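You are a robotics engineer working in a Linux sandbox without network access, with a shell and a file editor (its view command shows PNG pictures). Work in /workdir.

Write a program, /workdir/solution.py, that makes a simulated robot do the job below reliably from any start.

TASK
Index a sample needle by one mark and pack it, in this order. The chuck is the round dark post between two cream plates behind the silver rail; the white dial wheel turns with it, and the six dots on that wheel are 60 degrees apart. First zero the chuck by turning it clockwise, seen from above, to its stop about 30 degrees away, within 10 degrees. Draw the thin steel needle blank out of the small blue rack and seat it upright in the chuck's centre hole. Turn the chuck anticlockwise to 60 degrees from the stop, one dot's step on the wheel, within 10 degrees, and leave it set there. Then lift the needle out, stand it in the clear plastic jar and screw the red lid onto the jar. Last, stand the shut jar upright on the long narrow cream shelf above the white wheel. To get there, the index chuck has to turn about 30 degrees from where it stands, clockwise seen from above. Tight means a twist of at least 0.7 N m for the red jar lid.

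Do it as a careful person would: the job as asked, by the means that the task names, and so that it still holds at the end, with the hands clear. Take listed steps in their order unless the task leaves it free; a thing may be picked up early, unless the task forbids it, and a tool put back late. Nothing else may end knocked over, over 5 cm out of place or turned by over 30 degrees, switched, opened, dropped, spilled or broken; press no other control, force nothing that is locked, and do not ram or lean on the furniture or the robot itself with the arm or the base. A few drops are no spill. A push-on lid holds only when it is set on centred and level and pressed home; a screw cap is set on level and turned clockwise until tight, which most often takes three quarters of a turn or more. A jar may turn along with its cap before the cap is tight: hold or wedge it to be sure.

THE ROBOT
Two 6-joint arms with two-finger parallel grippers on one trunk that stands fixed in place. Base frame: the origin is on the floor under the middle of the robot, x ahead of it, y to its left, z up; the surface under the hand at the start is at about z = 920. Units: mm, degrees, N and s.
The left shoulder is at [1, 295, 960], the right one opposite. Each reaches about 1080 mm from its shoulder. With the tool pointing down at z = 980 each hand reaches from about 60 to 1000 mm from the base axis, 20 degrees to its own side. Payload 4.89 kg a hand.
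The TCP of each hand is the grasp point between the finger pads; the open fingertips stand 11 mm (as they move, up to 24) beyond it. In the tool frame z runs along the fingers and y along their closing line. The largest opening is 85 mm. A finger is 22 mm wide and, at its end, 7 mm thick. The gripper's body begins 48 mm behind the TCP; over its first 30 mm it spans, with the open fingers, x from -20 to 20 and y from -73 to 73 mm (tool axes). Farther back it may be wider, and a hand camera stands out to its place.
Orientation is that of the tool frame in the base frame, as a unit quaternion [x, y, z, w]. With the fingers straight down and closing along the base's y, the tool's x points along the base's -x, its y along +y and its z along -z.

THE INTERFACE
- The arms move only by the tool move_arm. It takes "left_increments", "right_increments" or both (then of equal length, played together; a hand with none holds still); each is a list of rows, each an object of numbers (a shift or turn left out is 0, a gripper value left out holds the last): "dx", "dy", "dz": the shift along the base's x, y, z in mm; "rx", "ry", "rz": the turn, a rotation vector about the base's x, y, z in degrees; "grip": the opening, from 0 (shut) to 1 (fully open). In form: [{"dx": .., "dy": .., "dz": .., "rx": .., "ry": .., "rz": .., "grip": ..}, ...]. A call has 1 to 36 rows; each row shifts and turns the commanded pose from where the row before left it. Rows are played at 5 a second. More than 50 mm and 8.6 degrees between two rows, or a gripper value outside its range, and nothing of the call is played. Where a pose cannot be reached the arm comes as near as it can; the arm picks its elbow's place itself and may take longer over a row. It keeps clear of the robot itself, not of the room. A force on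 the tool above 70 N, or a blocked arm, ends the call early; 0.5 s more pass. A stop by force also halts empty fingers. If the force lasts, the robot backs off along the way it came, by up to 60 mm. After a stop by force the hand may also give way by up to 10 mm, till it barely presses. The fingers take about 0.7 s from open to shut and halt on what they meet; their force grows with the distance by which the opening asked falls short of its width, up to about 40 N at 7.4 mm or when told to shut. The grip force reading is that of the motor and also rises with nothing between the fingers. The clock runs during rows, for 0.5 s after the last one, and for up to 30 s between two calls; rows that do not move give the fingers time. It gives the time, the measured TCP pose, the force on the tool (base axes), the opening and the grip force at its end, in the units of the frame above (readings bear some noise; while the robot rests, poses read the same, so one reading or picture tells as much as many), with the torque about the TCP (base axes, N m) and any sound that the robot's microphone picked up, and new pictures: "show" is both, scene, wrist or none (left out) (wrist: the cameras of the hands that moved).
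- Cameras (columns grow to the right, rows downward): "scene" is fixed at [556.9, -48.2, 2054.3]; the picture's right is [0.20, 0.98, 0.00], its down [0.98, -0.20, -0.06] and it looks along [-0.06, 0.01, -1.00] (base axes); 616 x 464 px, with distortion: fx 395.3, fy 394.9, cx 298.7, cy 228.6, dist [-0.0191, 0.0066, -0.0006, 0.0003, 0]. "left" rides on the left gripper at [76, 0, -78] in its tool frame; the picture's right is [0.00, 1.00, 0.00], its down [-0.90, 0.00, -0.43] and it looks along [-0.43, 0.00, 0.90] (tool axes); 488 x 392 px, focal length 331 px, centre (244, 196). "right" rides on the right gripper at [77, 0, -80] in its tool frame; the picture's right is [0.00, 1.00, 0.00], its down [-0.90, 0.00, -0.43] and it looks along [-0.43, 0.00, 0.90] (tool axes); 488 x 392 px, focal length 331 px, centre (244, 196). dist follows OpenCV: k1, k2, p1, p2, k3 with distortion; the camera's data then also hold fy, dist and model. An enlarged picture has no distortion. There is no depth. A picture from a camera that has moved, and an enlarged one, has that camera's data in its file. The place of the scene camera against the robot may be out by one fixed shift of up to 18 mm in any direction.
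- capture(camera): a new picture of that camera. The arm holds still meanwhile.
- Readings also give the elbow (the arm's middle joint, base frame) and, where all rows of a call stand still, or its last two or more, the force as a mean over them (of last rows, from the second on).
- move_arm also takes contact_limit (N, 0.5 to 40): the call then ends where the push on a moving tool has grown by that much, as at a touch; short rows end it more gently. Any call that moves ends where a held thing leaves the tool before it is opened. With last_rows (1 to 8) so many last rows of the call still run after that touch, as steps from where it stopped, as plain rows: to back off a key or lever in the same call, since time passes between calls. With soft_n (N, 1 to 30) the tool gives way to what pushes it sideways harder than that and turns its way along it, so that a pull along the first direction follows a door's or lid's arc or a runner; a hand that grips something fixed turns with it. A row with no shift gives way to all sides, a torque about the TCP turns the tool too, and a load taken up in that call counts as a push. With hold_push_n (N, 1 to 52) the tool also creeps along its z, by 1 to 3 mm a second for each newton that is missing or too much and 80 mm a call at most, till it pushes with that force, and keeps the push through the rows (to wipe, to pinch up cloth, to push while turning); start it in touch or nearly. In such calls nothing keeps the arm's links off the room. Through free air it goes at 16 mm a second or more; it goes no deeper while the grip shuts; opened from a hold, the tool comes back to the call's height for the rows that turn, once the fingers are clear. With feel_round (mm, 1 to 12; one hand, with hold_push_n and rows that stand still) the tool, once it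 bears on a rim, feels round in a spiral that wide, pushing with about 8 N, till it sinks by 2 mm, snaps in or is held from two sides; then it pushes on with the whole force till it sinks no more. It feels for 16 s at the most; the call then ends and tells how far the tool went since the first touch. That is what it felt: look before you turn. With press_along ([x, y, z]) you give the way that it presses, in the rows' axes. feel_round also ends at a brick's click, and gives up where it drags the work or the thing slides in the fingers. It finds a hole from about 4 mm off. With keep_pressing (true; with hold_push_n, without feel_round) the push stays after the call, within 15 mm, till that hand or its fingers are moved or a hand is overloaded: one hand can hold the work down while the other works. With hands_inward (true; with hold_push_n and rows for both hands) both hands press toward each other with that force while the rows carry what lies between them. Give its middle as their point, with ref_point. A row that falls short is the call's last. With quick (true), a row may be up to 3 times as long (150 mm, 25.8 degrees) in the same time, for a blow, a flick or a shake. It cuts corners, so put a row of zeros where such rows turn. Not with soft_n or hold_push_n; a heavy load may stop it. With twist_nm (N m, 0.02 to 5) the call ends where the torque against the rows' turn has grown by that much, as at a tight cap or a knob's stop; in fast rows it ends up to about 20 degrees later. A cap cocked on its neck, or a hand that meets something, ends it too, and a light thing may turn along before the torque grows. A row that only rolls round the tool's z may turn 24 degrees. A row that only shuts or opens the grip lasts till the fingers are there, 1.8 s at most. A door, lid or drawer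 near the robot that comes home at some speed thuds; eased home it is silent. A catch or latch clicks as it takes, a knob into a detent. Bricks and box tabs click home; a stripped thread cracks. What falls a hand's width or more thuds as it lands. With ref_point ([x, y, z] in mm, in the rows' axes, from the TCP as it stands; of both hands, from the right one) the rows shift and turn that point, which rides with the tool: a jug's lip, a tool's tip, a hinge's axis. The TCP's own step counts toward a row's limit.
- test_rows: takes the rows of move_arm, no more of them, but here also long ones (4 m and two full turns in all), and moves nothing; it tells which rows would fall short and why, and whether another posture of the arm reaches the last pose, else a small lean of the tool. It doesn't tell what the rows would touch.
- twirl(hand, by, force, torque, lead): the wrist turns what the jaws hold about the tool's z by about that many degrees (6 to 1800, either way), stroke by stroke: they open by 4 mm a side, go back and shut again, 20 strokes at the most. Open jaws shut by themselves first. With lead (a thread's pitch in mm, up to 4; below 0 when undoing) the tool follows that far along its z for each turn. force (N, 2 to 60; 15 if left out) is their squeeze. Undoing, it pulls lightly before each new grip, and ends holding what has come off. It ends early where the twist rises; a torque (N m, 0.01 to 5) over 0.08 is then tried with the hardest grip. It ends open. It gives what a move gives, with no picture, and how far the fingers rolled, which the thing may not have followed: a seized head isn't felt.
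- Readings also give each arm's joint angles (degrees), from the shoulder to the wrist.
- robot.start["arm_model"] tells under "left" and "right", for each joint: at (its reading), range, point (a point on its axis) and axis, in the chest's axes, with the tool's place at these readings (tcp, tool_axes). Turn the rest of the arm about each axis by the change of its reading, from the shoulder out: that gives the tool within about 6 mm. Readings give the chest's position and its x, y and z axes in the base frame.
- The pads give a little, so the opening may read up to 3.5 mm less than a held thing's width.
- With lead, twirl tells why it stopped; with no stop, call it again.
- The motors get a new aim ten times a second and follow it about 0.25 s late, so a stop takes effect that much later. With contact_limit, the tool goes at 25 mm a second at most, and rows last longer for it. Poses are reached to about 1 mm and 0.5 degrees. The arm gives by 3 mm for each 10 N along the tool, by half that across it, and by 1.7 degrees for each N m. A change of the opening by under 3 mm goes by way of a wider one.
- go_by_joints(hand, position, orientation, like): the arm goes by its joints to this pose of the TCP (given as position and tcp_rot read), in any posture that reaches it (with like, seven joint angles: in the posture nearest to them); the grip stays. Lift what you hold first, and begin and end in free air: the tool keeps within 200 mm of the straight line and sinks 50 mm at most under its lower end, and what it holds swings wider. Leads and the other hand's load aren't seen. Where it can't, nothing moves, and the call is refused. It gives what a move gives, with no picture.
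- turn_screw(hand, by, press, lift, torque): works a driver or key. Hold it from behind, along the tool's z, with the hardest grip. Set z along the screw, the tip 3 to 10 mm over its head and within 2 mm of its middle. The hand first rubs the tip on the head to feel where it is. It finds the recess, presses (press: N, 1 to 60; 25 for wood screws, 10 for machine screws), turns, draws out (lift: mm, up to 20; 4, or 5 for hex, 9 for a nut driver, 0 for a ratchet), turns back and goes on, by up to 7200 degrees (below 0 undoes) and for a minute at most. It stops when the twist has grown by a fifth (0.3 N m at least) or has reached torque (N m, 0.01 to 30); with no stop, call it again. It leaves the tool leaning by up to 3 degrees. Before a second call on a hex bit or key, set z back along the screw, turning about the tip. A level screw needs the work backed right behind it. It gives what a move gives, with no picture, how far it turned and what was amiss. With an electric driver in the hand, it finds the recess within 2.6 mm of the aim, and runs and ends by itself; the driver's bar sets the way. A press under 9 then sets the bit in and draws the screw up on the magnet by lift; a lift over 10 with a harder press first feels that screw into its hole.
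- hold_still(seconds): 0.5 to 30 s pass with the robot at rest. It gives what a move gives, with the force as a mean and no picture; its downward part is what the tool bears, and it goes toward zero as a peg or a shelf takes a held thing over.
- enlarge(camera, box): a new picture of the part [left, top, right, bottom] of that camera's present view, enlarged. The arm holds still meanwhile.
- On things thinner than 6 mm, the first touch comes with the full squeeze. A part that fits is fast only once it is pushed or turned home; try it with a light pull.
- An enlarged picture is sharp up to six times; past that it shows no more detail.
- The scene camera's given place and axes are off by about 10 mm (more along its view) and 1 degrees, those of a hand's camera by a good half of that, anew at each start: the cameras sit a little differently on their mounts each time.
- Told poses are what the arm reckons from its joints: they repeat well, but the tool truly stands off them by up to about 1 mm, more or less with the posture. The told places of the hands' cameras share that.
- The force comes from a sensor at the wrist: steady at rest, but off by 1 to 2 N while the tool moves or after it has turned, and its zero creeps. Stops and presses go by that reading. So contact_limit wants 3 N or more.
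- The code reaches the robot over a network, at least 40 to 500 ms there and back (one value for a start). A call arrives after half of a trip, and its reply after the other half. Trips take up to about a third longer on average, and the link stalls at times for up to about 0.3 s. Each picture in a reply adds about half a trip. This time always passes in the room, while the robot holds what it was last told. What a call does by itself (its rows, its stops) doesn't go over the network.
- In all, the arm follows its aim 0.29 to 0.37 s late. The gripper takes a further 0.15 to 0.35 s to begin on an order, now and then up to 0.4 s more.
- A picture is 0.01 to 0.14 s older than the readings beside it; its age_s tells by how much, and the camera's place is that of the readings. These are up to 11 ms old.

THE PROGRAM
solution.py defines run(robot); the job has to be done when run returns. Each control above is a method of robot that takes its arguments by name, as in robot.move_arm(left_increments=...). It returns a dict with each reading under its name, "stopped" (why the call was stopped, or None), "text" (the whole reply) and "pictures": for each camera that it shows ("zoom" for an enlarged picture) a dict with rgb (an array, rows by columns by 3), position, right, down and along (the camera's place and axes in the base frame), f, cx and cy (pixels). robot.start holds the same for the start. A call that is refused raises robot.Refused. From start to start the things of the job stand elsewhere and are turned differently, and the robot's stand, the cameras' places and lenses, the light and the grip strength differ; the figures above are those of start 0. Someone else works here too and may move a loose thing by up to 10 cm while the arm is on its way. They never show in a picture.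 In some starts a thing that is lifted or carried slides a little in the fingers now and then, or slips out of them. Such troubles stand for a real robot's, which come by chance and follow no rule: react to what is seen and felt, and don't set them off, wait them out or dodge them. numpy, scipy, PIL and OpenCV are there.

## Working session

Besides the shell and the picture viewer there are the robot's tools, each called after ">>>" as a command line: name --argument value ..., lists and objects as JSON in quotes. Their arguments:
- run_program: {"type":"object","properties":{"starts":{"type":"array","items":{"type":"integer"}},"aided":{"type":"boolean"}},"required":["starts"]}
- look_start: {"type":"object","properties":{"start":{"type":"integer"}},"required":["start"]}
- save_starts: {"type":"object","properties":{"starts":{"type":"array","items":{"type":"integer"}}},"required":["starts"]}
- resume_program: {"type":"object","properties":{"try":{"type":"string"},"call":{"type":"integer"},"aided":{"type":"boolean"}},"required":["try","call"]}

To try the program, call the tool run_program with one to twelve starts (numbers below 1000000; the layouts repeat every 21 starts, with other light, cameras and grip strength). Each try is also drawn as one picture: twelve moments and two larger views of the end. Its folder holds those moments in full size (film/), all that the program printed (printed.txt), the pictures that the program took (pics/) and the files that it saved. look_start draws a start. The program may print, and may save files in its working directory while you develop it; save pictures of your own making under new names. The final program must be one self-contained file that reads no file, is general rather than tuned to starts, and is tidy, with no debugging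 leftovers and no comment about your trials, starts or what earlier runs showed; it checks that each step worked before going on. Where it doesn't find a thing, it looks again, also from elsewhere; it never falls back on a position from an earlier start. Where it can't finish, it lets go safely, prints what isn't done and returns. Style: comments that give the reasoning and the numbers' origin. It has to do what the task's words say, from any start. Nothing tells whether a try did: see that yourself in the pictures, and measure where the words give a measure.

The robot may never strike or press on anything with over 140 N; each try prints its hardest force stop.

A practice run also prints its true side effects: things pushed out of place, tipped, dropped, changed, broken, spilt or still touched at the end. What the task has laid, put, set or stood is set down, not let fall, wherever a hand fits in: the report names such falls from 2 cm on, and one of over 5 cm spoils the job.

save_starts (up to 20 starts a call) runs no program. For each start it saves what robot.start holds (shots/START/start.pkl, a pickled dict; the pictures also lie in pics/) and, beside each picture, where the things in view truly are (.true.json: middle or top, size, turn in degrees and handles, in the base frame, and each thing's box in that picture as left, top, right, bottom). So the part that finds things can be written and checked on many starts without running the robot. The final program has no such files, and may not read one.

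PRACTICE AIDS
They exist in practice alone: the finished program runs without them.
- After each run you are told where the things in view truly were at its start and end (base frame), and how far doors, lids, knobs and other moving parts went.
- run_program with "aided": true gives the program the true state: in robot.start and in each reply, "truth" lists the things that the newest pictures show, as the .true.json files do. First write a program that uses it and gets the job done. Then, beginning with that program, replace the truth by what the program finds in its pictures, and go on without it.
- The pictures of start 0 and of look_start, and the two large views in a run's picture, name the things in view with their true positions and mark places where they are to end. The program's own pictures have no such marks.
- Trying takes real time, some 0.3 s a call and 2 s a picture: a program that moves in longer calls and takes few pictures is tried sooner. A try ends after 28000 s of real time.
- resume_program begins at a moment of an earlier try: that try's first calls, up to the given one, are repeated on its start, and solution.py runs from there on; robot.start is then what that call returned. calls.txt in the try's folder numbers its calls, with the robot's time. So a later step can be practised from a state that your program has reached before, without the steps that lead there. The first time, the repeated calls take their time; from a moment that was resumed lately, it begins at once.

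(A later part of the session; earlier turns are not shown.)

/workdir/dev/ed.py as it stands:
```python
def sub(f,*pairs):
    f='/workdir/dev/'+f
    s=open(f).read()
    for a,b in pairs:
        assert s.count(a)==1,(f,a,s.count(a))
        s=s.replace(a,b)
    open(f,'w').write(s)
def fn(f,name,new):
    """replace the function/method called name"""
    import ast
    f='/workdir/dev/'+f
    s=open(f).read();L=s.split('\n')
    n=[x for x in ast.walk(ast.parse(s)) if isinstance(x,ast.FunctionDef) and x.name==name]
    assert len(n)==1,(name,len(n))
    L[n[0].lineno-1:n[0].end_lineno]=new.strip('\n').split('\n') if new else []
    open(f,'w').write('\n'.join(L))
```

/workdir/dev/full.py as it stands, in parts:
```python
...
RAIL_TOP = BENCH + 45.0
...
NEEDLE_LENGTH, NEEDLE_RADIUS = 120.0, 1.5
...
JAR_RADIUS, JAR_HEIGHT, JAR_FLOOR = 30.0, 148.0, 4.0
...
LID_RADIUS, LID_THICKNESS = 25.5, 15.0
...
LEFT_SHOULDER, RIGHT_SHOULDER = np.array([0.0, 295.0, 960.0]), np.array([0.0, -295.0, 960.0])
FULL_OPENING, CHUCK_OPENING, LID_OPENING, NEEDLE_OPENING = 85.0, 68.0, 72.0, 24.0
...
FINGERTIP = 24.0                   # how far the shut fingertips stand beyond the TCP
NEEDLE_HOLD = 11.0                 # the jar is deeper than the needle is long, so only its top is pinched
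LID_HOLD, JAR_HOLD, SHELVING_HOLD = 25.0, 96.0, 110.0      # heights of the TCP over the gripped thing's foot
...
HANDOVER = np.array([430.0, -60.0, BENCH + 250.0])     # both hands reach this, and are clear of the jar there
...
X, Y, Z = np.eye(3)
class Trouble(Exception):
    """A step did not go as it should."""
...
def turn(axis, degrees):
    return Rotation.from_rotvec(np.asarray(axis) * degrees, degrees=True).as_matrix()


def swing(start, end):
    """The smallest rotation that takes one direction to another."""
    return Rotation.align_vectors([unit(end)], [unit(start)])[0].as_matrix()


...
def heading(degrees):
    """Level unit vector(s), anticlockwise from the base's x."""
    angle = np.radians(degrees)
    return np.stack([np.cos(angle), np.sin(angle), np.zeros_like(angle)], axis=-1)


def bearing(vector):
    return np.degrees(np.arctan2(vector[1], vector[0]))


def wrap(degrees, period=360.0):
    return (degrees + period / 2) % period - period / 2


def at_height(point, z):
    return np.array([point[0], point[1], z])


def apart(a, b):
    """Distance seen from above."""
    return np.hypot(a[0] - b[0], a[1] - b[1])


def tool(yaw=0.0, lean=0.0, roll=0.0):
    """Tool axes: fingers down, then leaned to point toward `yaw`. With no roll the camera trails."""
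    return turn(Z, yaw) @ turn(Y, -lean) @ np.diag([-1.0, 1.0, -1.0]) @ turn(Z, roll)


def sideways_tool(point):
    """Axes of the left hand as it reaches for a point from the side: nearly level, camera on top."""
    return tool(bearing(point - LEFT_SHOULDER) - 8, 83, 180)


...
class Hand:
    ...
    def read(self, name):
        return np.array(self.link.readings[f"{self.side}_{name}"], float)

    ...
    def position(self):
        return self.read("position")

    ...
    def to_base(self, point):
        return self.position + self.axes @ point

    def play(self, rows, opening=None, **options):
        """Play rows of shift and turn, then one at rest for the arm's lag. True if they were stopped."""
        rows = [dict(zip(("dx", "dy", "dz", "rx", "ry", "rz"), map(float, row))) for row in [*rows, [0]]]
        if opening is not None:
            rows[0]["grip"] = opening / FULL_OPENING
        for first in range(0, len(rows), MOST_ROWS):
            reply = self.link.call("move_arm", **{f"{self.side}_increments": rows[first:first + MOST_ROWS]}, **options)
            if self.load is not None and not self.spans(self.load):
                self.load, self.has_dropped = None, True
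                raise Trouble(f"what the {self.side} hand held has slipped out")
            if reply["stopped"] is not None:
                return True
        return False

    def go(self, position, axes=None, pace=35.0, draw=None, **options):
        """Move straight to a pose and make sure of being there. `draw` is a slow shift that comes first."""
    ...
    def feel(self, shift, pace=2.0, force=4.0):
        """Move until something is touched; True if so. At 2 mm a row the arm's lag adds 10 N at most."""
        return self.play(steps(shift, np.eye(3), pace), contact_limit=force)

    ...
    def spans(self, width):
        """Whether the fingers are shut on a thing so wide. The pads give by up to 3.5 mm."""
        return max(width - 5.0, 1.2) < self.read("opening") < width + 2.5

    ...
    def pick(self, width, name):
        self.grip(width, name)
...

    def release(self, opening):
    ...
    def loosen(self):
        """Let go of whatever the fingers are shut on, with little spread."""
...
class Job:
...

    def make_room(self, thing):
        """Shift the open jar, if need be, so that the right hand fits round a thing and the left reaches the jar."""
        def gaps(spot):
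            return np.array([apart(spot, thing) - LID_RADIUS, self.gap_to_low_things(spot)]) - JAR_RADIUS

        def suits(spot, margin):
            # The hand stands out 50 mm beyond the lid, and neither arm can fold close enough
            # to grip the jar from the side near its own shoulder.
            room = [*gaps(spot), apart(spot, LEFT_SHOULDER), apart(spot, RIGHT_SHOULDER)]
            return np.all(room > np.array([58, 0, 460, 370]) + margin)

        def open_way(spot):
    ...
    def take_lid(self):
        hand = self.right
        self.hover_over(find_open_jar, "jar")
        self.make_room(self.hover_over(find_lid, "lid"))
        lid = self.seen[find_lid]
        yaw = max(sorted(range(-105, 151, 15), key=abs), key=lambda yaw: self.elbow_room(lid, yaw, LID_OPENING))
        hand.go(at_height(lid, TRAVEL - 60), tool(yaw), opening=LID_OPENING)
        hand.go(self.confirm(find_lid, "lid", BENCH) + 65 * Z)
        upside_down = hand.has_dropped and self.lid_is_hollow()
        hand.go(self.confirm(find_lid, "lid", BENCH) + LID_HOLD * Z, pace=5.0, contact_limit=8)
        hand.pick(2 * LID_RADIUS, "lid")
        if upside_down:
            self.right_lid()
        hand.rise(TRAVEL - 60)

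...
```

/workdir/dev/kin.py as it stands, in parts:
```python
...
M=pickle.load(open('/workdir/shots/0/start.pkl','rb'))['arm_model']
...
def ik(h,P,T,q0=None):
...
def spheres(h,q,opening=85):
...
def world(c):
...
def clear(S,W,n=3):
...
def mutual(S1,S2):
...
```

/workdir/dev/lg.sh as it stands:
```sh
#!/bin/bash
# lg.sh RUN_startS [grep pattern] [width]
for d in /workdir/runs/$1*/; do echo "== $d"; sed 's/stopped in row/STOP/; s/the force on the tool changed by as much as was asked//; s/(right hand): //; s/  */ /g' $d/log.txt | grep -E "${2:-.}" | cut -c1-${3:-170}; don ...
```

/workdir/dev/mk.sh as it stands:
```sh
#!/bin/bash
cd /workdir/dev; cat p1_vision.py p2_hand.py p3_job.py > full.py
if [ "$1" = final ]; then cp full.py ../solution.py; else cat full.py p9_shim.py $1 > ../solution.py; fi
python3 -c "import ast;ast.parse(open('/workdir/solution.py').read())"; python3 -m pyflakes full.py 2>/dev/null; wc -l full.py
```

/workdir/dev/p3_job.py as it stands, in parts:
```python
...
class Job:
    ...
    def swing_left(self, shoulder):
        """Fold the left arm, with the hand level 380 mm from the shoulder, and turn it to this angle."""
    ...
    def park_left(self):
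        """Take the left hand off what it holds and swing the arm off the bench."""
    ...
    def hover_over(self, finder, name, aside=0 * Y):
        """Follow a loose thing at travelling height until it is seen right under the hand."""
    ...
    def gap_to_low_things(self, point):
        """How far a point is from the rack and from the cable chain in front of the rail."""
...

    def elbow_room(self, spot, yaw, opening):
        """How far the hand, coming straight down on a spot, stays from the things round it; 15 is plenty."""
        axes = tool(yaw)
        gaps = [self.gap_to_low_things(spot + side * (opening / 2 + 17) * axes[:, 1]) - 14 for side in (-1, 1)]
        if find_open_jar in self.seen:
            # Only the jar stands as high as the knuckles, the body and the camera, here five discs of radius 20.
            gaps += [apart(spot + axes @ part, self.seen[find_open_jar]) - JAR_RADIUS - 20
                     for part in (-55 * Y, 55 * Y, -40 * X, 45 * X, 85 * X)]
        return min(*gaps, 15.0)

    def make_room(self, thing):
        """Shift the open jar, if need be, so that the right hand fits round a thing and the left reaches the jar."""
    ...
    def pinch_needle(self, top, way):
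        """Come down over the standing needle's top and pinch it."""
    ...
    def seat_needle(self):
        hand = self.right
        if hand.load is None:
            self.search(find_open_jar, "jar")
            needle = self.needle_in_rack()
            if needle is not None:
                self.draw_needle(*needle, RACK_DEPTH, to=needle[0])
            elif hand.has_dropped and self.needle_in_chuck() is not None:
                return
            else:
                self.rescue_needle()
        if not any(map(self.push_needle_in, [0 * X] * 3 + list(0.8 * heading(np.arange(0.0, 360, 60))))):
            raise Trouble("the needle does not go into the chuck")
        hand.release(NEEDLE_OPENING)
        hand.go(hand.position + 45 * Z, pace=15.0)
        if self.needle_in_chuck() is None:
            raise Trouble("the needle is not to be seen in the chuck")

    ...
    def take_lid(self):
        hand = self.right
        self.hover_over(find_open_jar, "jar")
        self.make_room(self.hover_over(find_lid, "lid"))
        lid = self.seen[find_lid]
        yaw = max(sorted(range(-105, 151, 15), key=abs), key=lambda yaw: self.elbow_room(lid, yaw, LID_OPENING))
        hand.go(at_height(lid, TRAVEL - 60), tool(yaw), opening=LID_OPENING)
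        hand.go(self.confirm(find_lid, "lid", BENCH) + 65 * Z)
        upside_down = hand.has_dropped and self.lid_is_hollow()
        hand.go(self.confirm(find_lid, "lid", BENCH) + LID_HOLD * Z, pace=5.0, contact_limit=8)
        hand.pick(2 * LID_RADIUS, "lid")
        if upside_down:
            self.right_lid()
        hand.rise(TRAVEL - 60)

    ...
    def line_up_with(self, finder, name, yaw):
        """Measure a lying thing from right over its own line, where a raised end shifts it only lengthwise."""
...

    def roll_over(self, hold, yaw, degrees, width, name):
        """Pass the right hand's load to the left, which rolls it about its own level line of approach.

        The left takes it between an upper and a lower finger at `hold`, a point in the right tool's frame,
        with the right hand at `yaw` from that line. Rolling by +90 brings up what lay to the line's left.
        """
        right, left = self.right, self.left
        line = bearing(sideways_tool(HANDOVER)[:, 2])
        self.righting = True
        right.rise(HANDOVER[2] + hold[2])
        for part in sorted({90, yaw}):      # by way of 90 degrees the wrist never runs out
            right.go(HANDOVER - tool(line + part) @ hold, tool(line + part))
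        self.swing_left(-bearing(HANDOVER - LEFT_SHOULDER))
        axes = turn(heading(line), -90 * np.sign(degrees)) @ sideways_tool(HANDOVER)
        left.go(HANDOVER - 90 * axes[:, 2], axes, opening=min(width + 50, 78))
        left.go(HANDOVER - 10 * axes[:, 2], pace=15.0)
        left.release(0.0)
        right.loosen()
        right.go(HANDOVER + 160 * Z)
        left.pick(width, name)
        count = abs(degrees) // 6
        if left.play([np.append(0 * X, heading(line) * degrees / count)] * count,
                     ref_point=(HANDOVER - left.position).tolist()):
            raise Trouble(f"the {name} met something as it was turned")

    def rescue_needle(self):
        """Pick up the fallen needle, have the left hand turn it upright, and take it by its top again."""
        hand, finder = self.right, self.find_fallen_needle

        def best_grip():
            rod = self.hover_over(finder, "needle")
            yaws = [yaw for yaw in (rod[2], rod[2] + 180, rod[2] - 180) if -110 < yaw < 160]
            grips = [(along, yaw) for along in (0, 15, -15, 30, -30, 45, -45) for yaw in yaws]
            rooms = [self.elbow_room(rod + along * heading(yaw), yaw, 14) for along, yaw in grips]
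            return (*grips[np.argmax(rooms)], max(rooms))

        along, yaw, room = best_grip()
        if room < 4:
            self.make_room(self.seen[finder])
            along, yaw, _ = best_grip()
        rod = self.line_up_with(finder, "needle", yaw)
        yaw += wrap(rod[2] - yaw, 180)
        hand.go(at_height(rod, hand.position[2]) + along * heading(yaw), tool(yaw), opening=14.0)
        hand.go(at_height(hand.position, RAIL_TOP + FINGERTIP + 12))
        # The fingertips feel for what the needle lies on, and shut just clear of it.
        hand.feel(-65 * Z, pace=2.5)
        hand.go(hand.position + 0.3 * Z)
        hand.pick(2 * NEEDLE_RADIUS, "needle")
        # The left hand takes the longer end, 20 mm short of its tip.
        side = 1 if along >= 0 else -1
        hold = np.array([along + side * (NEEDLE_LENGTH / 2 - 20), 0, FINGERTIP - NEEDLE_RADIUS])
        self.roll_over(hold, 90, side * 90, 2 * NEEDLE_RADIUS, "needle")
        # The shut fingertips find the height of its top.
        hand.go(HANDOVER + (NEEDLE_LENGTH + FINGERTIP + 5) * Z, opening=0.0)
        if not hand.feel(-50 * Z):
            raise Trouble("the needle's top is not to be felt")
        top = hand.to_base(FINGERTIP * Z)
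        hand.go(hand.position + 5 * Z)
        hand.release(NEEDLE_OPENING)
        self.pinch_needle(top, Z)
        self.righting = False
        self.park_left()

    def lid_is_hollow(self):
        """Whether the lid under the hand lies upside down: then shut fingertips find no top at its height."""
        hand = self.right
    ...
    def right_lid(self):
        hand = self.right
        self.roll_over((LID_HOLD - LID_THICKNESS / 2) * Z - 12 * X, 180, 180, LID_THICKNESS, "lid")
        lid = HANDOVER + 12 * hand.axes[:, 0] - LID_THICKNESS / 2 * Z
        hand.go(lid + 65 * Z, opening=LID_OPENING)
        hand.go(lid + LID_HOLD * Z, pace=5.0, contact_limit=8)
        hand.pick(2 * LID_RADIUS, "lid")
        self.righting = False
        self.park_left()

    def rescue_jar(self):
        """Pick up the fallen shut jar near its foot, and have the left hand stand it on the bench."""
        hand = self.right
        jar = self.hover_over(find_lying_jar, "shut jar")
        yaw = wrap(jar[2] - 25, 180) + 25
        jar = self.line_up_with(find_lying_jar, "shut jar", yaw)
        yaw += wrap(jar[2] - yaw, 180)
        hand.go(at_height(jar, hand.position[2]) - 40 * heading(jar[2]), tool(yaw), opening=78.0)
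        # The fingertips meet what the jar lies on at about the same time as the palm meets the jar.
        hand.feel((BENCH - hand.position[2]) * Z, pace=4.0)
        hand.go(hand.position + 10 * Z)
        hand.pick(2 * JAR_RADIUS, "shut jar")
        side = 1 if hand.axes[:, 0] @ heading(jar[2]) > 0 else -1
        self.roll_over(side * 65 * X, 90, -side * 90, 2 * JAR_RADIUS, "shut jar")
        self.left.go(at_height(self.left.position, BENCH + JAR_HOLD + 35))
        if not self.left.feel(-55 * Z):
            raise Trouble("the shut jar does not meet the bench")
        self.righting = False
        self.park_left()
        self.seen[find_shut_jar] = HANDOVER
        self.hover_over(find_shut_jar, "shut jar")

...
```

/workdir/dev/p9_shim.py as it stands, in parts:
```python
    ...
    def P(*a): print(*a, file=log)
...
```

View /workdir/dev/m.png

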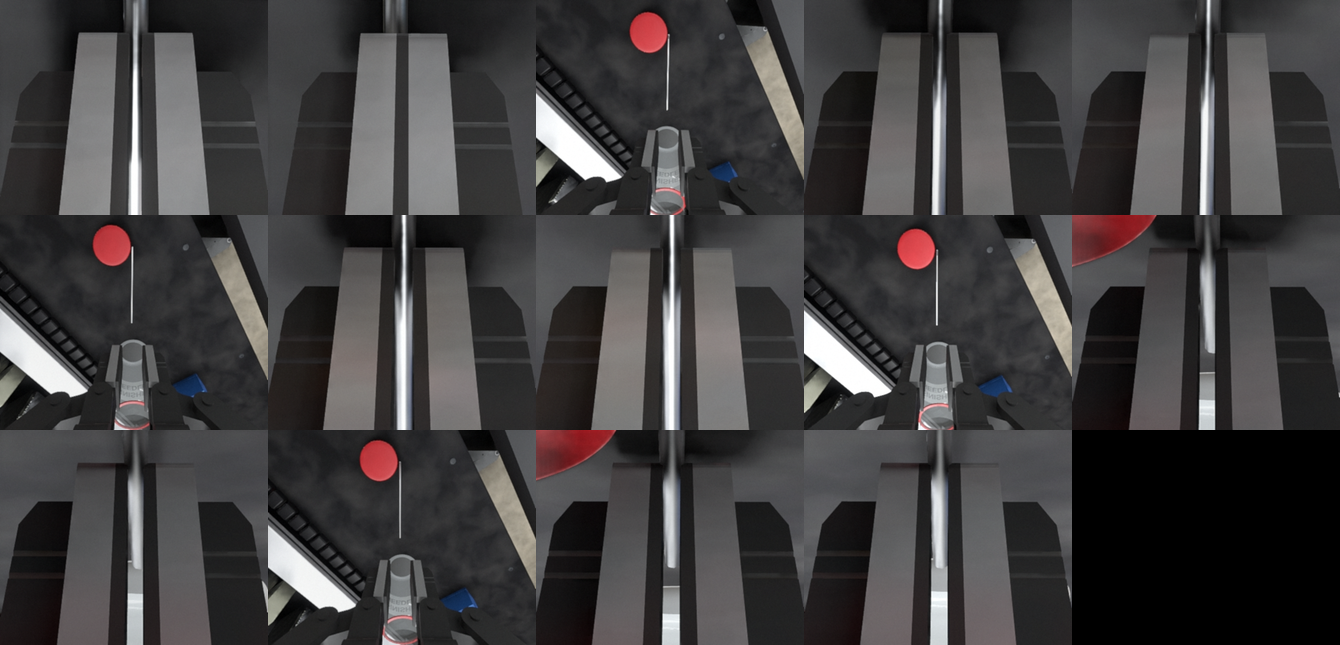

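```bash
cd /workdir/dev; python3 - <<'E'
from ed import *
fn('p3_job.py','elbow_room','''    def elbow_room(self, spot, axes, opening):
        """How far the hand, coming straight down on a spot, stays from the things round it; 15 is plenty."""
        gaps = [self.gap_to_low_things(spot + side * (opening / 2 + 17) * axes[:, 1]) - 14 for side in (-1, 1)]
        if find_open_jar in self.seen:
            # Only the jar stands as high as the knuckles, the body and the camera, here five balls of radius 20.
            gaps += [apart(spot + axes @ (part - 95 * Z), self.seen[find_open_jar]) - JAR_RADIUS - 20
                     for part in (-55 * Y, 55 * Y, -40 * X, 45 * X, 85 * X)]
        return min(*gaps, 15.0)
''')
sub('p3_job.py',("self.elbow_room(lid, yaw, LID_OPENING))","self.elbow_room(lid, tool(yaw), LID_OPENING))"))
fn('p3_job.py','roll_over','''    def roll_over(self, hold, yaw, lean, degrees, width, name):
        """Pass the right hand's load to the left, which rolls it about its own level line of approach.

        The left takes it between an upper and a lower finger at `hold`, a point in the right tool's frame,
        with the right hand at `yaw` from that line. Rolling by +90 brings up what lay to the line's left.
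        """
        right, left = self.right, self.left
        line = bearing(sideways_tool(HANDOVER)[:, 2])
        self.righting = True
        right.go(at_height(right.position, HANDOVER[2] + FINGERTIP), draw=20 * Z)
        for part in sorted({90, yaw}):      # by way of 90 degrees the wrist never runs out
            right.go(HANDOVER - tool(line + part, lean) @ hold, tool(line + part, lean))
        self.swing_left(-bearing(HANDOVER - LEFT_SHOULDER))
        axes = turn(heading(line), -90 * np.sign(degrees)) @ sideways_tool(HANDOVER)
        left.go(HANDOVER - 90 * axes[:, 2], axes, opening=min(width + 40, 78))
        left.go(HANDOVER - 10 * axes[:, 2], pace=15.0)
        left.release(0.0)
        right.loosen()
        right.go(right.position + 160 * Z)
        left.pick(width, name)
        count = abs(degrees) // 6
        if left.play([np.append(0 * X, heading(line) * degrees / count)] * count,
                     ref_point=(HANDOVER - left.position).tolist()):
            raise Trouble(f"the {name} met something as it was turned")
''')
fn('p3_job.py','rescue_needle','''    def rescue_needle(self):
        """Pick up the fallen needle, have the left hand turn it upright, and take it by its top again."""
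        hand, finder = self.right, self.find_fallen_needle
        # The pads' level edges would squeeze so thin a thing out again. Their corners hold it.
        lean, corner = -20, np.array([-10.0, 0.0, FINGERTIP - 1])

        def best_grip():
            rod = self.hover_over(finder, "needle")
            yaws = [yaw for yaw in (rod[2], rod[2] + 180, rod[2] - 180) if -110 < yaw < 160]
            grips = [(along, yaw) for along in (0, 15, -15, 30, -30, 45, -45) for yaw in yaws]
            rooms = [self.elbow_room(rod + along * heading(yaw), tool(yaw, lean), 14) for along, yaw in grips]
            return (*grips[np.argmax(rooms)], max(rooms))

        along, yaw, room = best_grip()
        if room < 4:
            self.make_room(self.seen[finder])
            along, yaw, _ = best_grip()
        rod = self.line_up_with(finder, "needle", yaw)
        yaw += wrap(rod[2] - yaw, 180)
        axes = tool(yaw, lean)
        hand.go(at_height(rod + along * heading(yaw) - axes @ corner, hand.position[2]), axes, opening=14.0)
        hand.go(at_height(hand.position, RAIL_TOP + FINGERTIP + 15))
        # The fingertips bear on what the needle lies on with some 12 N, or they would ride over it.
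        hand.feel(-70 * Z, pace=2.5)
        hand.play([-5 * Z])
        hand.pick(2 * NEEDLE_RADIUS, "needle")
        hand.play([5 * Z])
        # The left hand takes the longer end, 20 mm short of its tip.
        side = 1 if along >= 0 else -1
        hold = corner - (along + side * (NEEDLE_LENGTH / 2 - 20)) * heading(yaw) @ axes
        self.roll_over(hold, 90, lean, side * 90, 2 * NEEDLE_RADIUS, "needle")
        # The shut fingertips find the height of its top.
        hand.go(HANDOVER + (NEEDLE_LENGTH + FINGERTIP + 5) * Z, swing(hand.axes[:, 2], -Z) @ hand.axes, opening=0.0)
        if not hand.feel(-50 * Z):
            raise Trouble("the needle's top is not to be felt")
        top = hand.to_base(FINGERTIP * Z)
        hand.go(hand.position + 5 * Z)
        hand.release(NEEDLE_OPENING)
        self.pinch_needle(top, Z)
        self.righting = False
        self.park_left()
''')
sub('p3_job.py',("- 12 * X, 180, 180,","- 12 * X, 180, 0, 180,"),("side * 65 * X, 90, -side","side * 65 * X, 90, 0, -side"))
E
cat > x1.py <<'E'

RESUME=('025_start2108',42)
SKIP=('find_machine','zero_chuck')
_i2=Job.__init__
def _j2(s,r):
    _i2(s,r)
    s.right.load=None;s.right.has_dropped=True
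    s.right.go(np.array([380.,60,1150]),tool(20,3))
    s.right.release(12);s.right.release(0)
Job.__init__=_j2
E
./mk.sh x1.py
```

```text
1311 full.py
```

>>> resume_program --try "025_start2108" --call 42 --aided true

```text
start 2108: the program ran to its end; ended at 617 s after 287 calls; force stops 0; side effects: none; picture: runs/032_start2108/film.png
truly, at the start (base frame, mm): index chuck middle [685.0, -133.0, 1006.0], turned to 30.0 degrees (shut 0.0, open 240.0); needle blank middle [401.0, 148.0, 986.0], turned -90.0 degrees; index chuck bore top [685.0, -133.0, 1000.0], turned -60.0 degrees; needle jar middle [460.0, 18.0, 994.0], turned 148.0 degrees; narrow feed shelf top [800.0, 10.0, 1078.0], turned -90.0 degrees; blue needle rack middle [435.0, 150.0, 942.0], turned 0.0 degrees; banded card pack middle [402.0, 345.0, 957.0], turned -90.0 degrees; card holder middle [400.0, 345.0, 950.0], turned -90.0 degrees; red jar lid middle [380.0, -150.0, 927.0], turned -90.0 degrees; needle pallet middle [711.0, -322.0, 1196.0], turned -90.0 degrees; white index wheel middle [654.0, 68.0, 975.0], turned to 30.0 degrees (shut 0.0, open 240.0); needle pallet middle [710.0, -321.0, 1176.0], turned -91.0 degrees; needle pallet middle [711.0, -323.0, 1155.0], turned -90.0 degrees; needle pallet middle [710.0, -322.0, 1135.0], turned -90.0 degrees
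truly, at the end (base frame, mm): index chuck middle [685.0, -133.0, 1006.0], turned to 60.3 degrees (shut 0.0, open 240.0); needle blank middle [795.0, 32.0, 1141.0], turned -123.0 degrees; index chuck bore top [685.0, -133.0, 1000.0], turned -30.0 degrees; needle jar middle [802.0, 23.0, 1152.0], turned 131.0 degrees; narrow feed shelf top [800.0, 10.0, 1078.0], turned -90.0 degrees; blue needle rack middle [435.0, 150.0, 942.0], turned 0.0 degrees; banded card pack middle [402.0, 345.0, 957.0], turned -90.0 degrees; card holder middle [400.0, 345.0, 950.0], turned -90.0 degrees; red jar lid middle [802.0, 23.0, 1222.0], turned -165.0 degrees; white index wheel middle [654.0, 68.0, 975.0], turned to 60.3 degrees (shut 0.0, open 240.0)
truly, parts that move: index chuck turns from 0 (shut) to 240 (open) degrees: 30 at the start, 0.3 to 60.3 on the way, 60.3 at the end; white index wheel turns from 0 (shut) to 240 (open) degrees: 30 at the start, 0.3 to 60.3 on the way, 60.3 at the end
```

```bash
cd /workdir/dev; ./lg.sh 032 "TROUBLE|STOP|TRUE|heard|=|roll_over|twist" 140 | sed -n 8,200p | grep -v find_fallen
```

```text
 TRUE needle blank [280. 31. 922. 91.] -80.0 
 = sight_needle None
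 = sight_needle None
74 119.8s rescue_needle>feel r [278.7 31.2 947.3] F[-0.1 -0.2 0.4] Mz 0.02 o14.0 j6 32 STOP 26 
78 127.2s rescue_needle>roll_over r [ 278.3 30.8 1193.6] F[ 0.1 -0.3 -0.2] Mz -0.01 o3.1 j6 32 
79 129.3s rescue_needle>roll_over r [ 458.8 -33.9 1194.7] F[-0.2 0.7 -0.6] Mz 0.03 o3.1 j6 -10 
80 134.1s roll_over>swing_left l [ 219.7 114.4 1301.9] F[ 6.8 -2.8 -6.1] Mz -0.28 o85.0 j6 0 
81 137.6s rescue_needle>roll_over l [ 378.8 12.8 1170.2] F[-0.3 -4.3 -3.6] Mz 0.44 o43.7 j6 90 
82 139.7s rescue_needle>roll_over l [ 424.4 -52. 1170.4] F[ 0.1 -3.9 -3.3] Mz 0.36 o43.7 j6 90 
83 141.6s roll_over>release l [ 424.4 -51.9 1169.9] F[ 0.2 -4.4 -3.3] Mz 0.41 o2.7 j6 90 
84 143.4s roll_over>release r [ 458.7 -33.8 1194.9] F[-0.2 0.4 -0.4] Mz 0.02 o12.1 j6 -10 
 TRUE needle blank [ 459. -33. 1171. 90.] -47.0 in tool [-8.9 0.3 22.2]
85 145.2s rescue_needle>roll_over r [ 458.1 -34.2 1322.1] F[-0.3 0.3 -0.8] Mz -0.02 o12.1 j6 -10 {'right hand out of reach, approached as fa
!!! TROUBLE the right hand can't reach [ 459. -34. 1355.]
86 147.5s park_left>release l [ 424.5 -51.8 1170.2] F[-0.2 -4.7 -3.2] Mz 0.47 o85.0 j6 90 {'heard': 'thud, thud'}
 TRUE needle blank [518. 26. 937. 89.] -45.0 
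 = sight_needle None
 = sight_needle None
120 206.1s make_room>feel r [ 409.8 6.4 1030.5] F[-0.5 -0.1 0.7] Mz 0.02 o59.7 j6 37 STOP 6 
133 226.5s rescue_needle>feel r [486.5 -4.6 947.2] F[-0.2 -0.3 0.2] Mz 0.01 o13.7 j6 -11 STOP 26 
137 237.8s rescue_needle>roll_over r [ 485.9 -5.1 1194.4] F[ 0.1 -0.4 -0.2] Mz -0.04 o2.7 j6 -11 
 TRUE needle blank [ 516. 24. 1168. 108.] -44.0 in tool [-48.3 -0.7 10.9]
138 239.8s rescue_needle>roll_over r [ 366. -118.5 1194.3] F[ 0.1 0. -0.2] Mz -0.01 o2.7 j6 -13 
139 244.5s roll_over>swing_left l [ 219.9 114.6 1301.1] F[ 6.7 -2.7 -5.8] Mz -0.27 o85.0 j6 0 
140 248.0s rescue_needle>roll_over l [ 362. -1.1 1169.3] F[ 6.4 0.1 -4.7] Mz -0.63 o42.9 j6 -90 
141 250.2s rescue_needle>roll_over l [ 423.2 -53. 1169.9] F[ 7.1 0. -4.9] Mz -0.67 o42.9 j6 -90 
142 252.1s roll_over>release l [ 423.1 -53. 1173. ] F[ 6.8 -0.3 1.8] Mz -0.56 o4.3 j6 -89 
 TRUE needle blank [ 399. -89. 1177. 95.] -49.0 in tool [-46.8 -0.2 -0.7]
143 254.3s roll_over>release r [ 366.2 -118.8 1193. ] F[ 0.1 -0.3 -0.1] Mz -0.04 o12.1 j6 -13 
 TRUE needle blank [ 398. -90. 1170. 90.] -47.0 in tool [-48.2 -0.2 6.8]
144 256.3s rescue_needle>roll_over r [ 366. -118.3 1354.3] F[-0.4 -0.6 -0.1] Mz -0.04 o12.1 j6 -13 
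145 257.6s roll_over>grip l [ 422.8 -53.2 1170.2] F[ 7.5 -0.1 -5.2] Mz -0.7 o2.7 j6 -90 
146 261.6s rescue_needle>roll_over l [ 423.4 -52.5 1170.4] F[ 5.4 -3.8 -5.7] Mz -0.16 o2.7 j6 -2 
 TRUE needle blank [ 430. -60. 1214. 180.] -60.0 
148 266.6s rescue_needle>feel r [ 430.3 -60. 1297.1] F[ 0.1 -0.3 0.3] Mz -0.01 o0.0 j6 -13 STOP 14 
 TRUE needle blank [ 430. -60. 1212. 180.] -60.0 in tool [-0.1 0.4 90. ]
157 286.4s push_needle_in>sight_tip r [ 543.8 -132. 1229.6] F[ 0.3 -1.3 0.5] Mz 0.05 o0.0 j6 18 {'heard': 'thud, thud'}
 TRUE needle blank [ 553. -170. 961. 130.] -55.0 
!!! TROUBLE what the right hand held has slipped out
158 287.2s seat_needle>search r [ 545.3 -132.4 1228.6] F[ 1.2 -1.5 0.2] Mz 0.05 o0.0 j6 18 STOP 1 the held thing left the tool 
 TRUE needle blank [ 493. -179. 932. 100.] 53.0 
!!! TROUBLE the right hand met something on its way
 = sight_needle None
 = sight_needle None
182 329.0s rescue_needle>feel r [ 483.4 -177.2 947.2] F[-0.2 0.3 1.3] Mz 0.02 o14.0 j6 21 STOP 25 
186 336.4s rescue_needle>roll_over r [ 482.9 -178.1 1194.2] F[-0.2 -0.2 0.1] Mz -0.01 o3.1 j6 20 
187 338.9s rescue_needle>roll_over r [ 388.5 -97.5 1194.7] F[-0.1 0.9 -0.5] Mz 0.01 o3.1 j6 -12 
188 343.9s roll_over>swing_left l [ 220.5 114. 1301.3] F[ 6.6 -2.9 -6. ] Mz -0.22 o85.0 j6 0 
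189 347.4s rescue_needle>roll_over l [ 361.9 -1.5 1170.3] F[ 7. -0.1 -4.1] Mz -0.67 o43.3 j6 -90 
190 349.5s rescue_needle>roll_over l [ 422.8 -54.4 1169.7] F[ 7.1 -0.4 -4.8] Mz -0.65 o43.3 j6 -90 
191 351.7s roll_over>release l [ 423.1 -53.8 1172. ] F[7.9 1.1 0.6] Mz -0.7 o3.1 j6 -89 
 TRUE needle blank [ 396. -92. 1174. 89.] 143.0 in tool [-15.3 -0.8 14.9]
192 354.5s roll_over>release r [ 388.3 -98.1 1192.7] F[0.1 1.1 0. ] Mz 0.0 o12.1 j6 -12 
 TRUE needle blank [ 396. -92. 1170. 90.] 133.0 in tool [-16.8 -0.6 18.1]
193 356.4s rescue_needle>roll_over r [ 388.6 -97.7 1354.7] F[-0.8 1.4 0.1] Mz 0.04 o12.1 j6 -12 
194 357.8s roll_over>grip l [ 422.8 -54.2 1169.9] F[ 7. -0.4 -4.4] Mz -0.61 o2.7 j6 -90 
195 361.7s rescue_needle>roll_over l [ 423.9 -53.1 1171.4] F[ 5.3 -3.2 -5.6] Mz -0.24 o2.7 j6 -2 
 TRUE needle blank [ 430. -60. 1217. 0.] -146.0 
197 366.5s rescue_needle>feel r [ 430.9 -59.8 1300.6] F[-0.4 0.5 1.1] Mz -0.01 o0.0 j6 -13 STOP 12 
 = sight_tip ([ 76.3 0.7 -81.3] [-0.4 -0. 1. ])
211 396.3s push_needle_in>feel r [ 683.2 -133. 1133. ] F[0.2 0.3 0.5] Mz 0.01 o3.1 j6 15 STOP 26 
 TRUE needle blank [ 683. -133. 1059. 2.] 170.0 in tool [ 1.4 0.1 74. ]
 = sight_needle ([ 683. -133.9 1039. ] [-0. 0. 1.])
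 = read_chuck 31.00
223 421.0s stroke>twist r [ 682.4 -127. 1048.2] F[3.7 0.3 2.8] Mz -0.05 o57.7 j6 91 
 = read_chuck 59.00
231 437.2s stroke>twist r [ 681.8 -127. 1048.2] F[4. 0.4 0.5] Mz -0.06 o58.1 j6 89 
 = read_chuck 90.00
 = sight_needle ([ 684.1 -134.7 1039. ] [-0. -0. 1.])
 TRUE needle blank [407. 7. 984. 1.] -113.0 in tool [ 1.9 1. 79.9]
 TRUE needle blank [399. 10. 983. 10.] -112.0 in tool [10.6 4.2 80.9]
257 478.1s wind_wrist>twist r [ 409.7 5. 1229.7] F[-0.5 0.3 -0.2] Mz 0.01 o0.0 j6 36 
268 493.4s lid_is_hollow>feel r [ 379.5 -150.5 959.5] F[-0.9 -0.1 0.9] Mz 0.04 o0.0 j6 22 STOP 15 
 = lid_is_hollow False
283 525.5s wind_wrist>twist r [ 429.6 -64.7 1169.9] F[ 0.1 2. -0.3] Mz -0.07 o49.9 j6 -165 
287 531.7s set_lid_on>feel r [ 420.4 8.8 1092.6] F[ 0.3 -0.3 0.5] Mz 0.01 o49.9 j6 -157 STOP 10 
 = find_lid_on_rim [ 419.3 7.9 1075.5]
290 535.1s set_lid_on>feel r [ 408.9 5.8 1092.5] F[-0.4 -0.1 0.8] Mz 0.01 o49.9 j6 -157 STOP 4 
291 538.4s set_lid_on r [ 409.6 6.1 1084.3] F[-0.5 -0.1 0.3] Mz 0.03 o49.9 j6 -157 STOP 4 it sank and bears again, or is held from two sides
293 541.2s wind_wrist>twist r [ 409.5 6. 1084.4] F[-0.3 0. -0.6] Mz -0.01 o59.3 j6 -165 
 = regrip_lid 0.03
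296 552.1s screw_down>twist r [ 409.6 5.6 1074.2] F[1.6 0.5 8.4] Mz 0.11 o50.7 j6 15 
297 560.4s screw_down>twist r [ 409.2 5.2 1073.3] F[ 0.9 -4.6 9.1] Mz 0.41 o50.7 j6 82 
298 562.2s screw_down>twist r [ 408.9 5. 1073.4] F[-0.1 -3.6 0.7] Mz 0.11 o50.7 j6 90 STOP 5 the torque grew by the amount asked 
300 565.0s wind_wrist>twist r [ 408.9 5. 1073.4] F[ 0.1 -3.7 -0.3] Mz 0.09 o59.3 j6 90 
 = regrip_lid 0.10
303 569.3s tighten>twist r [ 408.9 5. 1075.7] F[-0.3 -3.7 0.2] Mz 0.56 o50.7 j6 91 
304 570.4s tighten>twist r [ 408.6 4.8 1075.7] F[-0.1 -3.9 0.7] Mz 0.85 o50.7 j6 92 
305 571.6s tighten>twist r [ 408.6 5. 1075.7] F[-0.3 -4.9 0.4] Mz 0.95 o50.7 j6 94 
306 572.7s tighten>twist r [ 408.2 4.9 1075.7] F[-0.4 -4.6 0.2] Mz 1.04 o50.7 j6 96 
307 573.8s tighten>twist r [ 408.2 5.2 1075.7] F[-0.9 -6.3 0.3] Mz 1.14 o50.7 j6 98 
310 580.0s wind_wrist>twist r [ 408.9 5.1 1229.6] F[-0.1 -2.1 -0.2] Mz 0.07 o59.7 j6 37 
 = sees_lid_over True
 TRUE needle blank [399. 9. 983. 11.] -113.0 in tool [39. 6.6 27.7]
 TRUE needle blank [ 400. 11. 1163. 11.] -113.0 in tool [37.7 8.4 28.8]
325 609.8s shelve_jar>feel r [ 800.8 23.1 1188.6] F[-0.3 0.1 1. ] Mz -0.03 o58.5 j6 21 STOP 11 
 = sees_lid_over True
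```

```bash
cd /workdir/dev; cat kin.py; ./lg.sh 020_start3006 "TRUE needle|seat_needle>feel|push|sight_tip " | head -20; ls ../runs | grep 3006
```

```text
"""offline kinematics + rough clearance model"""
import pickle,numpy as np
from scipy.spatial.transform import Rotation as Rot
from scipy.optimize import least_squares
M=pickle.load(open('/workdir/shots/0/start.pkl','rb'))['arm_model']
CH=np.array([0,0,960.])
def frame(z,x):
    z=np.array(z,float);z/=np.linalg.norm(z);x=np.array(x,float);x=x-z*(x@z);x/=np.linalg.norm(x)
    return np.c_[x,np.cross(z,x),z]
DOWN=frame([0,0,-1],[-1,0,0])
def Rz(a): return Rot.from_euler('z',a,degrees=True).as_matrix()
def Ry(a): return Rot.from_euler('y',a,degrees=True).as_matrix()
def tool(yaw=0,lean=0,roll=0): return Rz(yaw)@Ry(-lean)@DOWN@Rz(roll)
def fk(h,q,all=False):
    m=M[h];R=np.eye(3);t=np.zeros(3);pts=[];axs=[]
    for i in range(7):
        p=np.array(m['point'][i]);a=np.array(m['axis'][i])
        pts.append(R@p+t+CH);axs.append(R@a)
        Ri=Rot.from_rotvec(a*np.radians(q[i]-m['at'][i])).as_matrix()
        t=t+R@(p-Ri@p);R=R@Ri
    P=R@np.array(m['tcp'])+t+CH;T=R@np.array(m['tool_axes']).T
    return (P,T,pts,axs) if all else (P,T)
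IDX=[0,1,3,4,5,6]
def ik(h,P,T,q0=None):
    q0=np.array(M[h]['at'] if q0 is None else q0,float)
    rg=np.array(M[h]['range'])[IDX]
    def res(x):
        q=q0.copy();q[IDX]=x;p,t=fk(h,q)
        return np.r_[p-P,300*Rot.from_matrix(t@T.T).as_rotvec()]
    s=least_squares(res,np.clip(q0[IDX],rg[:,0]+.1,rg[:,1]-.1),bounds=(rg[:,0],rg[:,1]),max_nfev=60)
    q=q0.copy();q[IDX]=s.x;return q,np.linalg.norm(s.fun)
def seg(a,b,r,n,name): return [(a+(b-a)*s,r,name) for s in np.linspace(0,1,n)]
def spheres(h,q,opening=85):
    P,T,p,a=fk(h,q,True);S=[]
    lat=(p[4]-p[5]);lat/=np.linalg.norm(lat)
    S+=seg(p[1],p[3]-lat*131,58,8,'upper')+seg(p[3]-lat*150,p[3],60,3,'elbow')+seg(p[3],p[4],42,12,'fore')
    w2=P-T[:,2]*242;d=(w2-p[5])/100
    S+=seg(p[4]+lat*25,p[5],44,5,'w1')+seg(p[5]-d*25,w2,44,4,'w2')+seg(w2-T[:,2]*25,P-T[:,2]*140,42,5,'w3')
    L=[]
    for z in (-70,-90,-110,-130):
        for an in np.arange(0,360,30): L.append(((37.5*np.cos(np.radians(an)),37.5*np.sin(np.radians(an)),z),'body'))
    for y in (-15,15):
        for x,z in [(65,-85),(90,-73),(103,-98),(78,-111)]: L.append(((x,y,z),'cam'))
    for y in (-20,0,20):
        for z in (-68,-90,-110): L.append(((-58,y,z),'box'))
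    o=opening/2;tip=11+13*np.sqrt(max(0,1-(opening/85)**2))
    for s in (-1,1):
        for x in (-1,1):
            for xx,yy,zz in [(11,o+7,tip),(11,o+8,tip-12),(11,o+10,tip-25),(13,o+14,tip-38),(14,o+31,tip-48),(14,o+31,tip-56),(14,68,-85)]: L.append(((x*xx,s*yy,zz),'finger'))
    S+=[(P+T@np.array(v),0,n) for v,n in L]
    return S
def world(c):
    x,y=c[0]-685,c[1]+133
    B={'table':(260,1300,-900,400,800,920),'rail':(552,615,-700,230,920,968),'plateL':(650,720,-83,-63,920,1046),'plateR':(650,720,-203,-183,920,1046),
     'pallets':(649,773,-414,-230,920,1207),'shelf':(760,840,-190,210,1064,1078),'housing':(670,765,-20,170,920,1005),'wheel':(650,672,20,116,930,1022),
     'hopper':(555,880,265,480,1150,1330),'hopperlow':(560,880,235,480,920,1150),'knobbox':(500,560,370,470,1130,1250),'ring':(900,1030,-270,-140,1285,1600),'post':(950,1090,-60,40,920,1230),'card':(383,417,297,393,920,990)}
    return {k:(np.array(v[0::2])+[x,y,0],np.array(v[1::2])+[x,y,0]) for k,v in B.items()}
def clear(S,W,n=3):
    out={}
    for k,(lo,hi) in W.items():
        for p,r,nm in S:
            d=np.linalg.norm(np.maximum(0,np.maximum(lo-p,p-hi)))-r
            if d<out.get((k,nm),1e9): out[(k,nm)]=d
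    return [(k[0]+'/'+k[1],int(v)) for k,v in sorted(out.items(),key=lambda kv:kv[1])[:n]]
def mutual(S1,S2):
    return min((int(np.linalg.norm(p-q)-r-s),a,b) for p,r,a in S1 for q,s,b in S2)
== /workdir/runs/020_start3006/
40 79.9s seat_needle>sight_tip r [ 419. 92.5 1229.7] F[-0.1 0. -0.4] Mz -0.01 o3.2 j6 -3 
41 83.0s seat_needle>sight_tip r [ 550. -185.8 1229.4] F[-0.5 -0.5 -0.6] Mz 0.0 o3.2 j6 11 
42 seat_needle>sight_tip enlarge
 = sight_tip ([ 68.5 1.3 -74.8] [-0.3 -0. 1. ])
47 97.3s seat_needle>feel r [ 685.3 -183.1 1131.9] F[ 0. -0.2 1.1] Mz 0.03 o3.2 j6 8 STOP 31 
020_start3006
021_start3006
```

```bash
cd /workdir/dev; cat > k9.py <<'E'
from kin import *
print(M['right']['range'])
W=world((685,-133));W2=world((735,-183))
for z in (947,1120,1195):
  for lean in (-20,20):
    print('z',z,'lean',lean)
    for x in (290,400,510,560):
        row=[]
        for y in (-330,-200,0,150,280):
            s=''
            for yaw in (-105,-60,-15,30,75,120,155):
                q0=np.array(M['right']['at'],float);q0[0]=np.degrees(np.arctan2(y+295,x));q0[6]=q0[0]-yaw
                q,e=ik('right',np.array([x,y,z]),tool(yaw,lean),q0)
                if e>2: s+='X'
                else:
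                    c=[v for v in clear(spheres('right',q,14),W if x<540 else W2,4) if not v[0].startswith('table')]
                    s+='.' if c[0][1]>5 else c[0][0][0]
            row.append(s)
        print(x,*row)
E
python3 k9.py
```

```text
[[-170.0, 170.0], [-95.0, 112.0], [0.0, 0.0], [2.0, 164.0], [-66.0, 273.0], [-170.0, 170.0], [-175.0, 175.0]]
z 947 lean -20Traceback (most recent call last):
  File "/workdir/dev/k9.py", line 17, in <module>
    s+='.' if c[0][1]>5 else c[0][0][0]
              ~^^^
IndexError: list index out of range
```

```bash
cd /workdir/dev; sed -i 's/W2,4)/W2,20)/' k9.py; python3 k9.py
```

```text
[[-170.0, 170.0], [-95.0, 112.0], [0.0, 0.0], [2.0, 164.0], [-66.0, 273.0], [-170.0, 170.0], [-175.0, 175.0]]
z 947 lean -20
290 ....... ....... ....... ....... .......
400 ....... ....... ....... ....... ccccccc
510 .r.rr.. .r.rr.. .r.rr.. .r.rh.. hhhXXkh
560 .r.rr.. .r.rr.. .r.rr.. .rhhhh. hhhXXXh
z 947 lean 20
290 ....... ....... ....... ....... .......
400 ....... ....... ....... ....... ccccccc
510 r....r. r....r. r....r. h....r. Xkc.hhh
560 r....r. r....r. r....r. hh...rh XXc.hhh
z 1120 lean -20
290 ....... ....... ....... ....... ....X..
400 ....... ....... ....... ....... ...XXX.
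510 ....... ....... ....... ....h.. .hXXXXh
560 ....... ....... ....... ...XX.. hhXXXXX
z 1120 lean 20
290 ....... ....... ....... ....... X......
400 ....... ....... ....... ....... XX.....
510 ....... ....... ....... h...... XX...hX
560 ....... ....... ....... X...... XXk.hhX
z 1195 lean -20
290 ....... ....... ....... ....... ...XXX.
400 ....... ....... ....... ....... ..XXXX.
510 ....... ....... ....... ...XX.. .XXXXXX
560 ....... ....... ....... ..XXXX. hXXXXXX
z 1195 lean 20
290 ....... ....... ....... ....... XX.....
400 ....... ....... ....... ....... XX....X
510 ....... ....... ....... X...... XXX..XX
560 ....... ....... ....... XX....X XXX.hXX
```

```bash
cd /workdir/dev; python3 - <<'E'
from ed import *
sub('p3_job.py',("right.go(right.position + 160 * Z)\n","right.go(right.position + 160 * Z, tool(line + yaw), draw=30 * Z)\n"),
("""    def make_room(self, thing):
        \"\"\"Shift the open jar, if need be, so that the right hand fits round a thing and the left reaches the jar.\"\"\"
        def gaps(spot):
            return np.array([apart(spot, thing) - LID_RADIUS,""","""    def make_room(self, thing, radius):
        \"\"\"Shift the open jar, if need be, so that the right hand fits round a thing and the left reaches the jar.\"\"\"
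        def gaps(spot):
            return np.array([apart(spot, thing) - radius,"""),
("""self.make_room(self.hover_over(find_lid, "lid"))""","""self.make_room(self.hover_over(find_lid, "lid"), LID_RADIUS)"""))
fn('p3_job.py','rescue_needle','''    def pick_up_needle(self):
        """Pinch the lying needle. Gives how far from its middle, along the hand's yaw, it is held."""
        hand, finder = self.right, self.find_fallen_needle

        def best_grip():
            rod = self.hover_over(finder, "needle")
            yaw = wrap(rod[2] - 15, 180) + 15      # so that the hand leans back from the machine
            rooms = {along: self.elbow_room(rod + along * heading(yaw), tool(yaw, CORNER_LEAN), 14)
                     for along in (0, -15, 15, -30, 30, -45, 45)}
            return yaw, max(rooms, key=rooms.get), max(rooms.values())

        yaw, along, room = best_grip()
        if room < 4:
            self.make_room(self.seen[finder], 0.7 * NEEDLE_LENGTH)
            yaw, along, _ = best_grip()
        rod = self.line_up_with(finder, "needle", yaw)
        yaw += wrap(rod[2] - yaw, 180)
        axes = tool(yaw, CORNER_LEAN)
        hand.go(at_height(rod + along * heading(yaw) - axes @ PAD_CORNER, hand.position[2]), axes, opening=14.0)
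        hand.go(at_height(hand.position, RAIL_TOP + FINGERTIP + 15))
        # The fingertips bear on what the needle lies on with some 12 N, or they would ride over it.
        hand.feel(-70 * Z, pace=2.5)
        hand.play([-5 * Z])
        hand.pick(2 * NEEDLE_RADIUS, "needle")
        hand.play([5 * Z])
        return along

    def rescue_needle(self):
        """Pick up the fallen needle, have the left hand turn it upright, and take it by its top again."""
        hand = self.right
        along = self.pick_up_needle()
        # The left hand takes the longer end, 20 mm short of its tip.
        side = 1 if along > 0 else -1
        hold = PAD_CORNER - (along + side * (NEEDLE_LENGTH / 2 - 20)) * X @ tool(0, CORNER_LEAN)
        self.roll_over(hold, 90, CORNER_LEAN, side * 90, 2 * NEEDLE_RADIUS, "needle")
        # The shut fingertips find the height of its top.
        hand.go(HANDOVER + (NEEDLE_LENGTH + FINGERTIP + 5) * Z, opening=0.0)
        if not hand.feel(-50 * Z):
            raise Trouble("the needle's top is not to be felt")
        top = hand.to_base(FINGERTIP * Z)
        hand.go(hand.position + 5 * Z)
        hand.release(NEEDLE_OPENING)
        self.pinch_needle(top, Z)
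        self.righting = False
        self.park_left()
''')
sub('p1_vision.py',("NEEDLE_HOLD = 11.0 ","""# The pads' level edges squeeze a lying needle out again. Leaned, they hold it by a corner (tool frame).
CORNER_LEAN, PAD_CORNER = 20.0, np.array([10.0, 0.0, FINGERTIP - 1])
NEEDLE_HOLD = 11.0 """))
sub('p2_hand.py',("""            if self.load is not None and not self.spans(self.load):
                self.load, self.has_dropped = None, True
""","""            if self.load is not None and self.read("opening") < 0.6 * self.load:
                self.has_dropped = True
                self.release(self.read("opening") + 4)      # meanwhile the thing comes to rest
"""))
E
cat > k10.py <<'E'
from kin import *
import kin
import full as F
H=F.HANDOVER;line=F.bearing(F.sideways_tool(H)[:,2])
for along in (0,-15,15,30,45,-45):
    side=1 if along>0 else -1
    hold=F.PAD_CORNER-(along+side*40)*F.X@F.tool(0,20)
    ax=F.tool(line+90,20);P=H-ax@hold
    q,e=ik('right',P,ax);q2,e2=ik('right',P+160*F.Z,F.tool(line+90),q)
    la=F.turn(F.heading(line),-90*side)@F.sideways_tool(H)
    ql,el=ik('left',H-10*la[:,2],la,[40,-46,0,118,-12,-90,90*side])
    print(along,P.round(),round(e),round(e2),round(el),mutual(spheres('right',q,12),spheres('left',ql,43)))
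E
./mk.sh; python3 k10.py
```

```text
1318 full.py
0 [ 402.  -86. 1195.] 0 0 0 (15, 'finger', 'finger')
-15 [ 391.  -96. 1195.] 0 0 0 (29, 'finger', 'finger')
15 [ 472.  -22. 1195.] 0 0 0 (14, 'finger', 'finger')
30 [ 483.  -12. 1195.] 0 0 0 (28, 'finger', 'finger')
45 [ 494.   -2. 1195.] 0 0 0 (27, 'cam', 'finger')
-45 [ 368. -116. 1195.] 0 0 0 (44, 'finger', 'cam')
```

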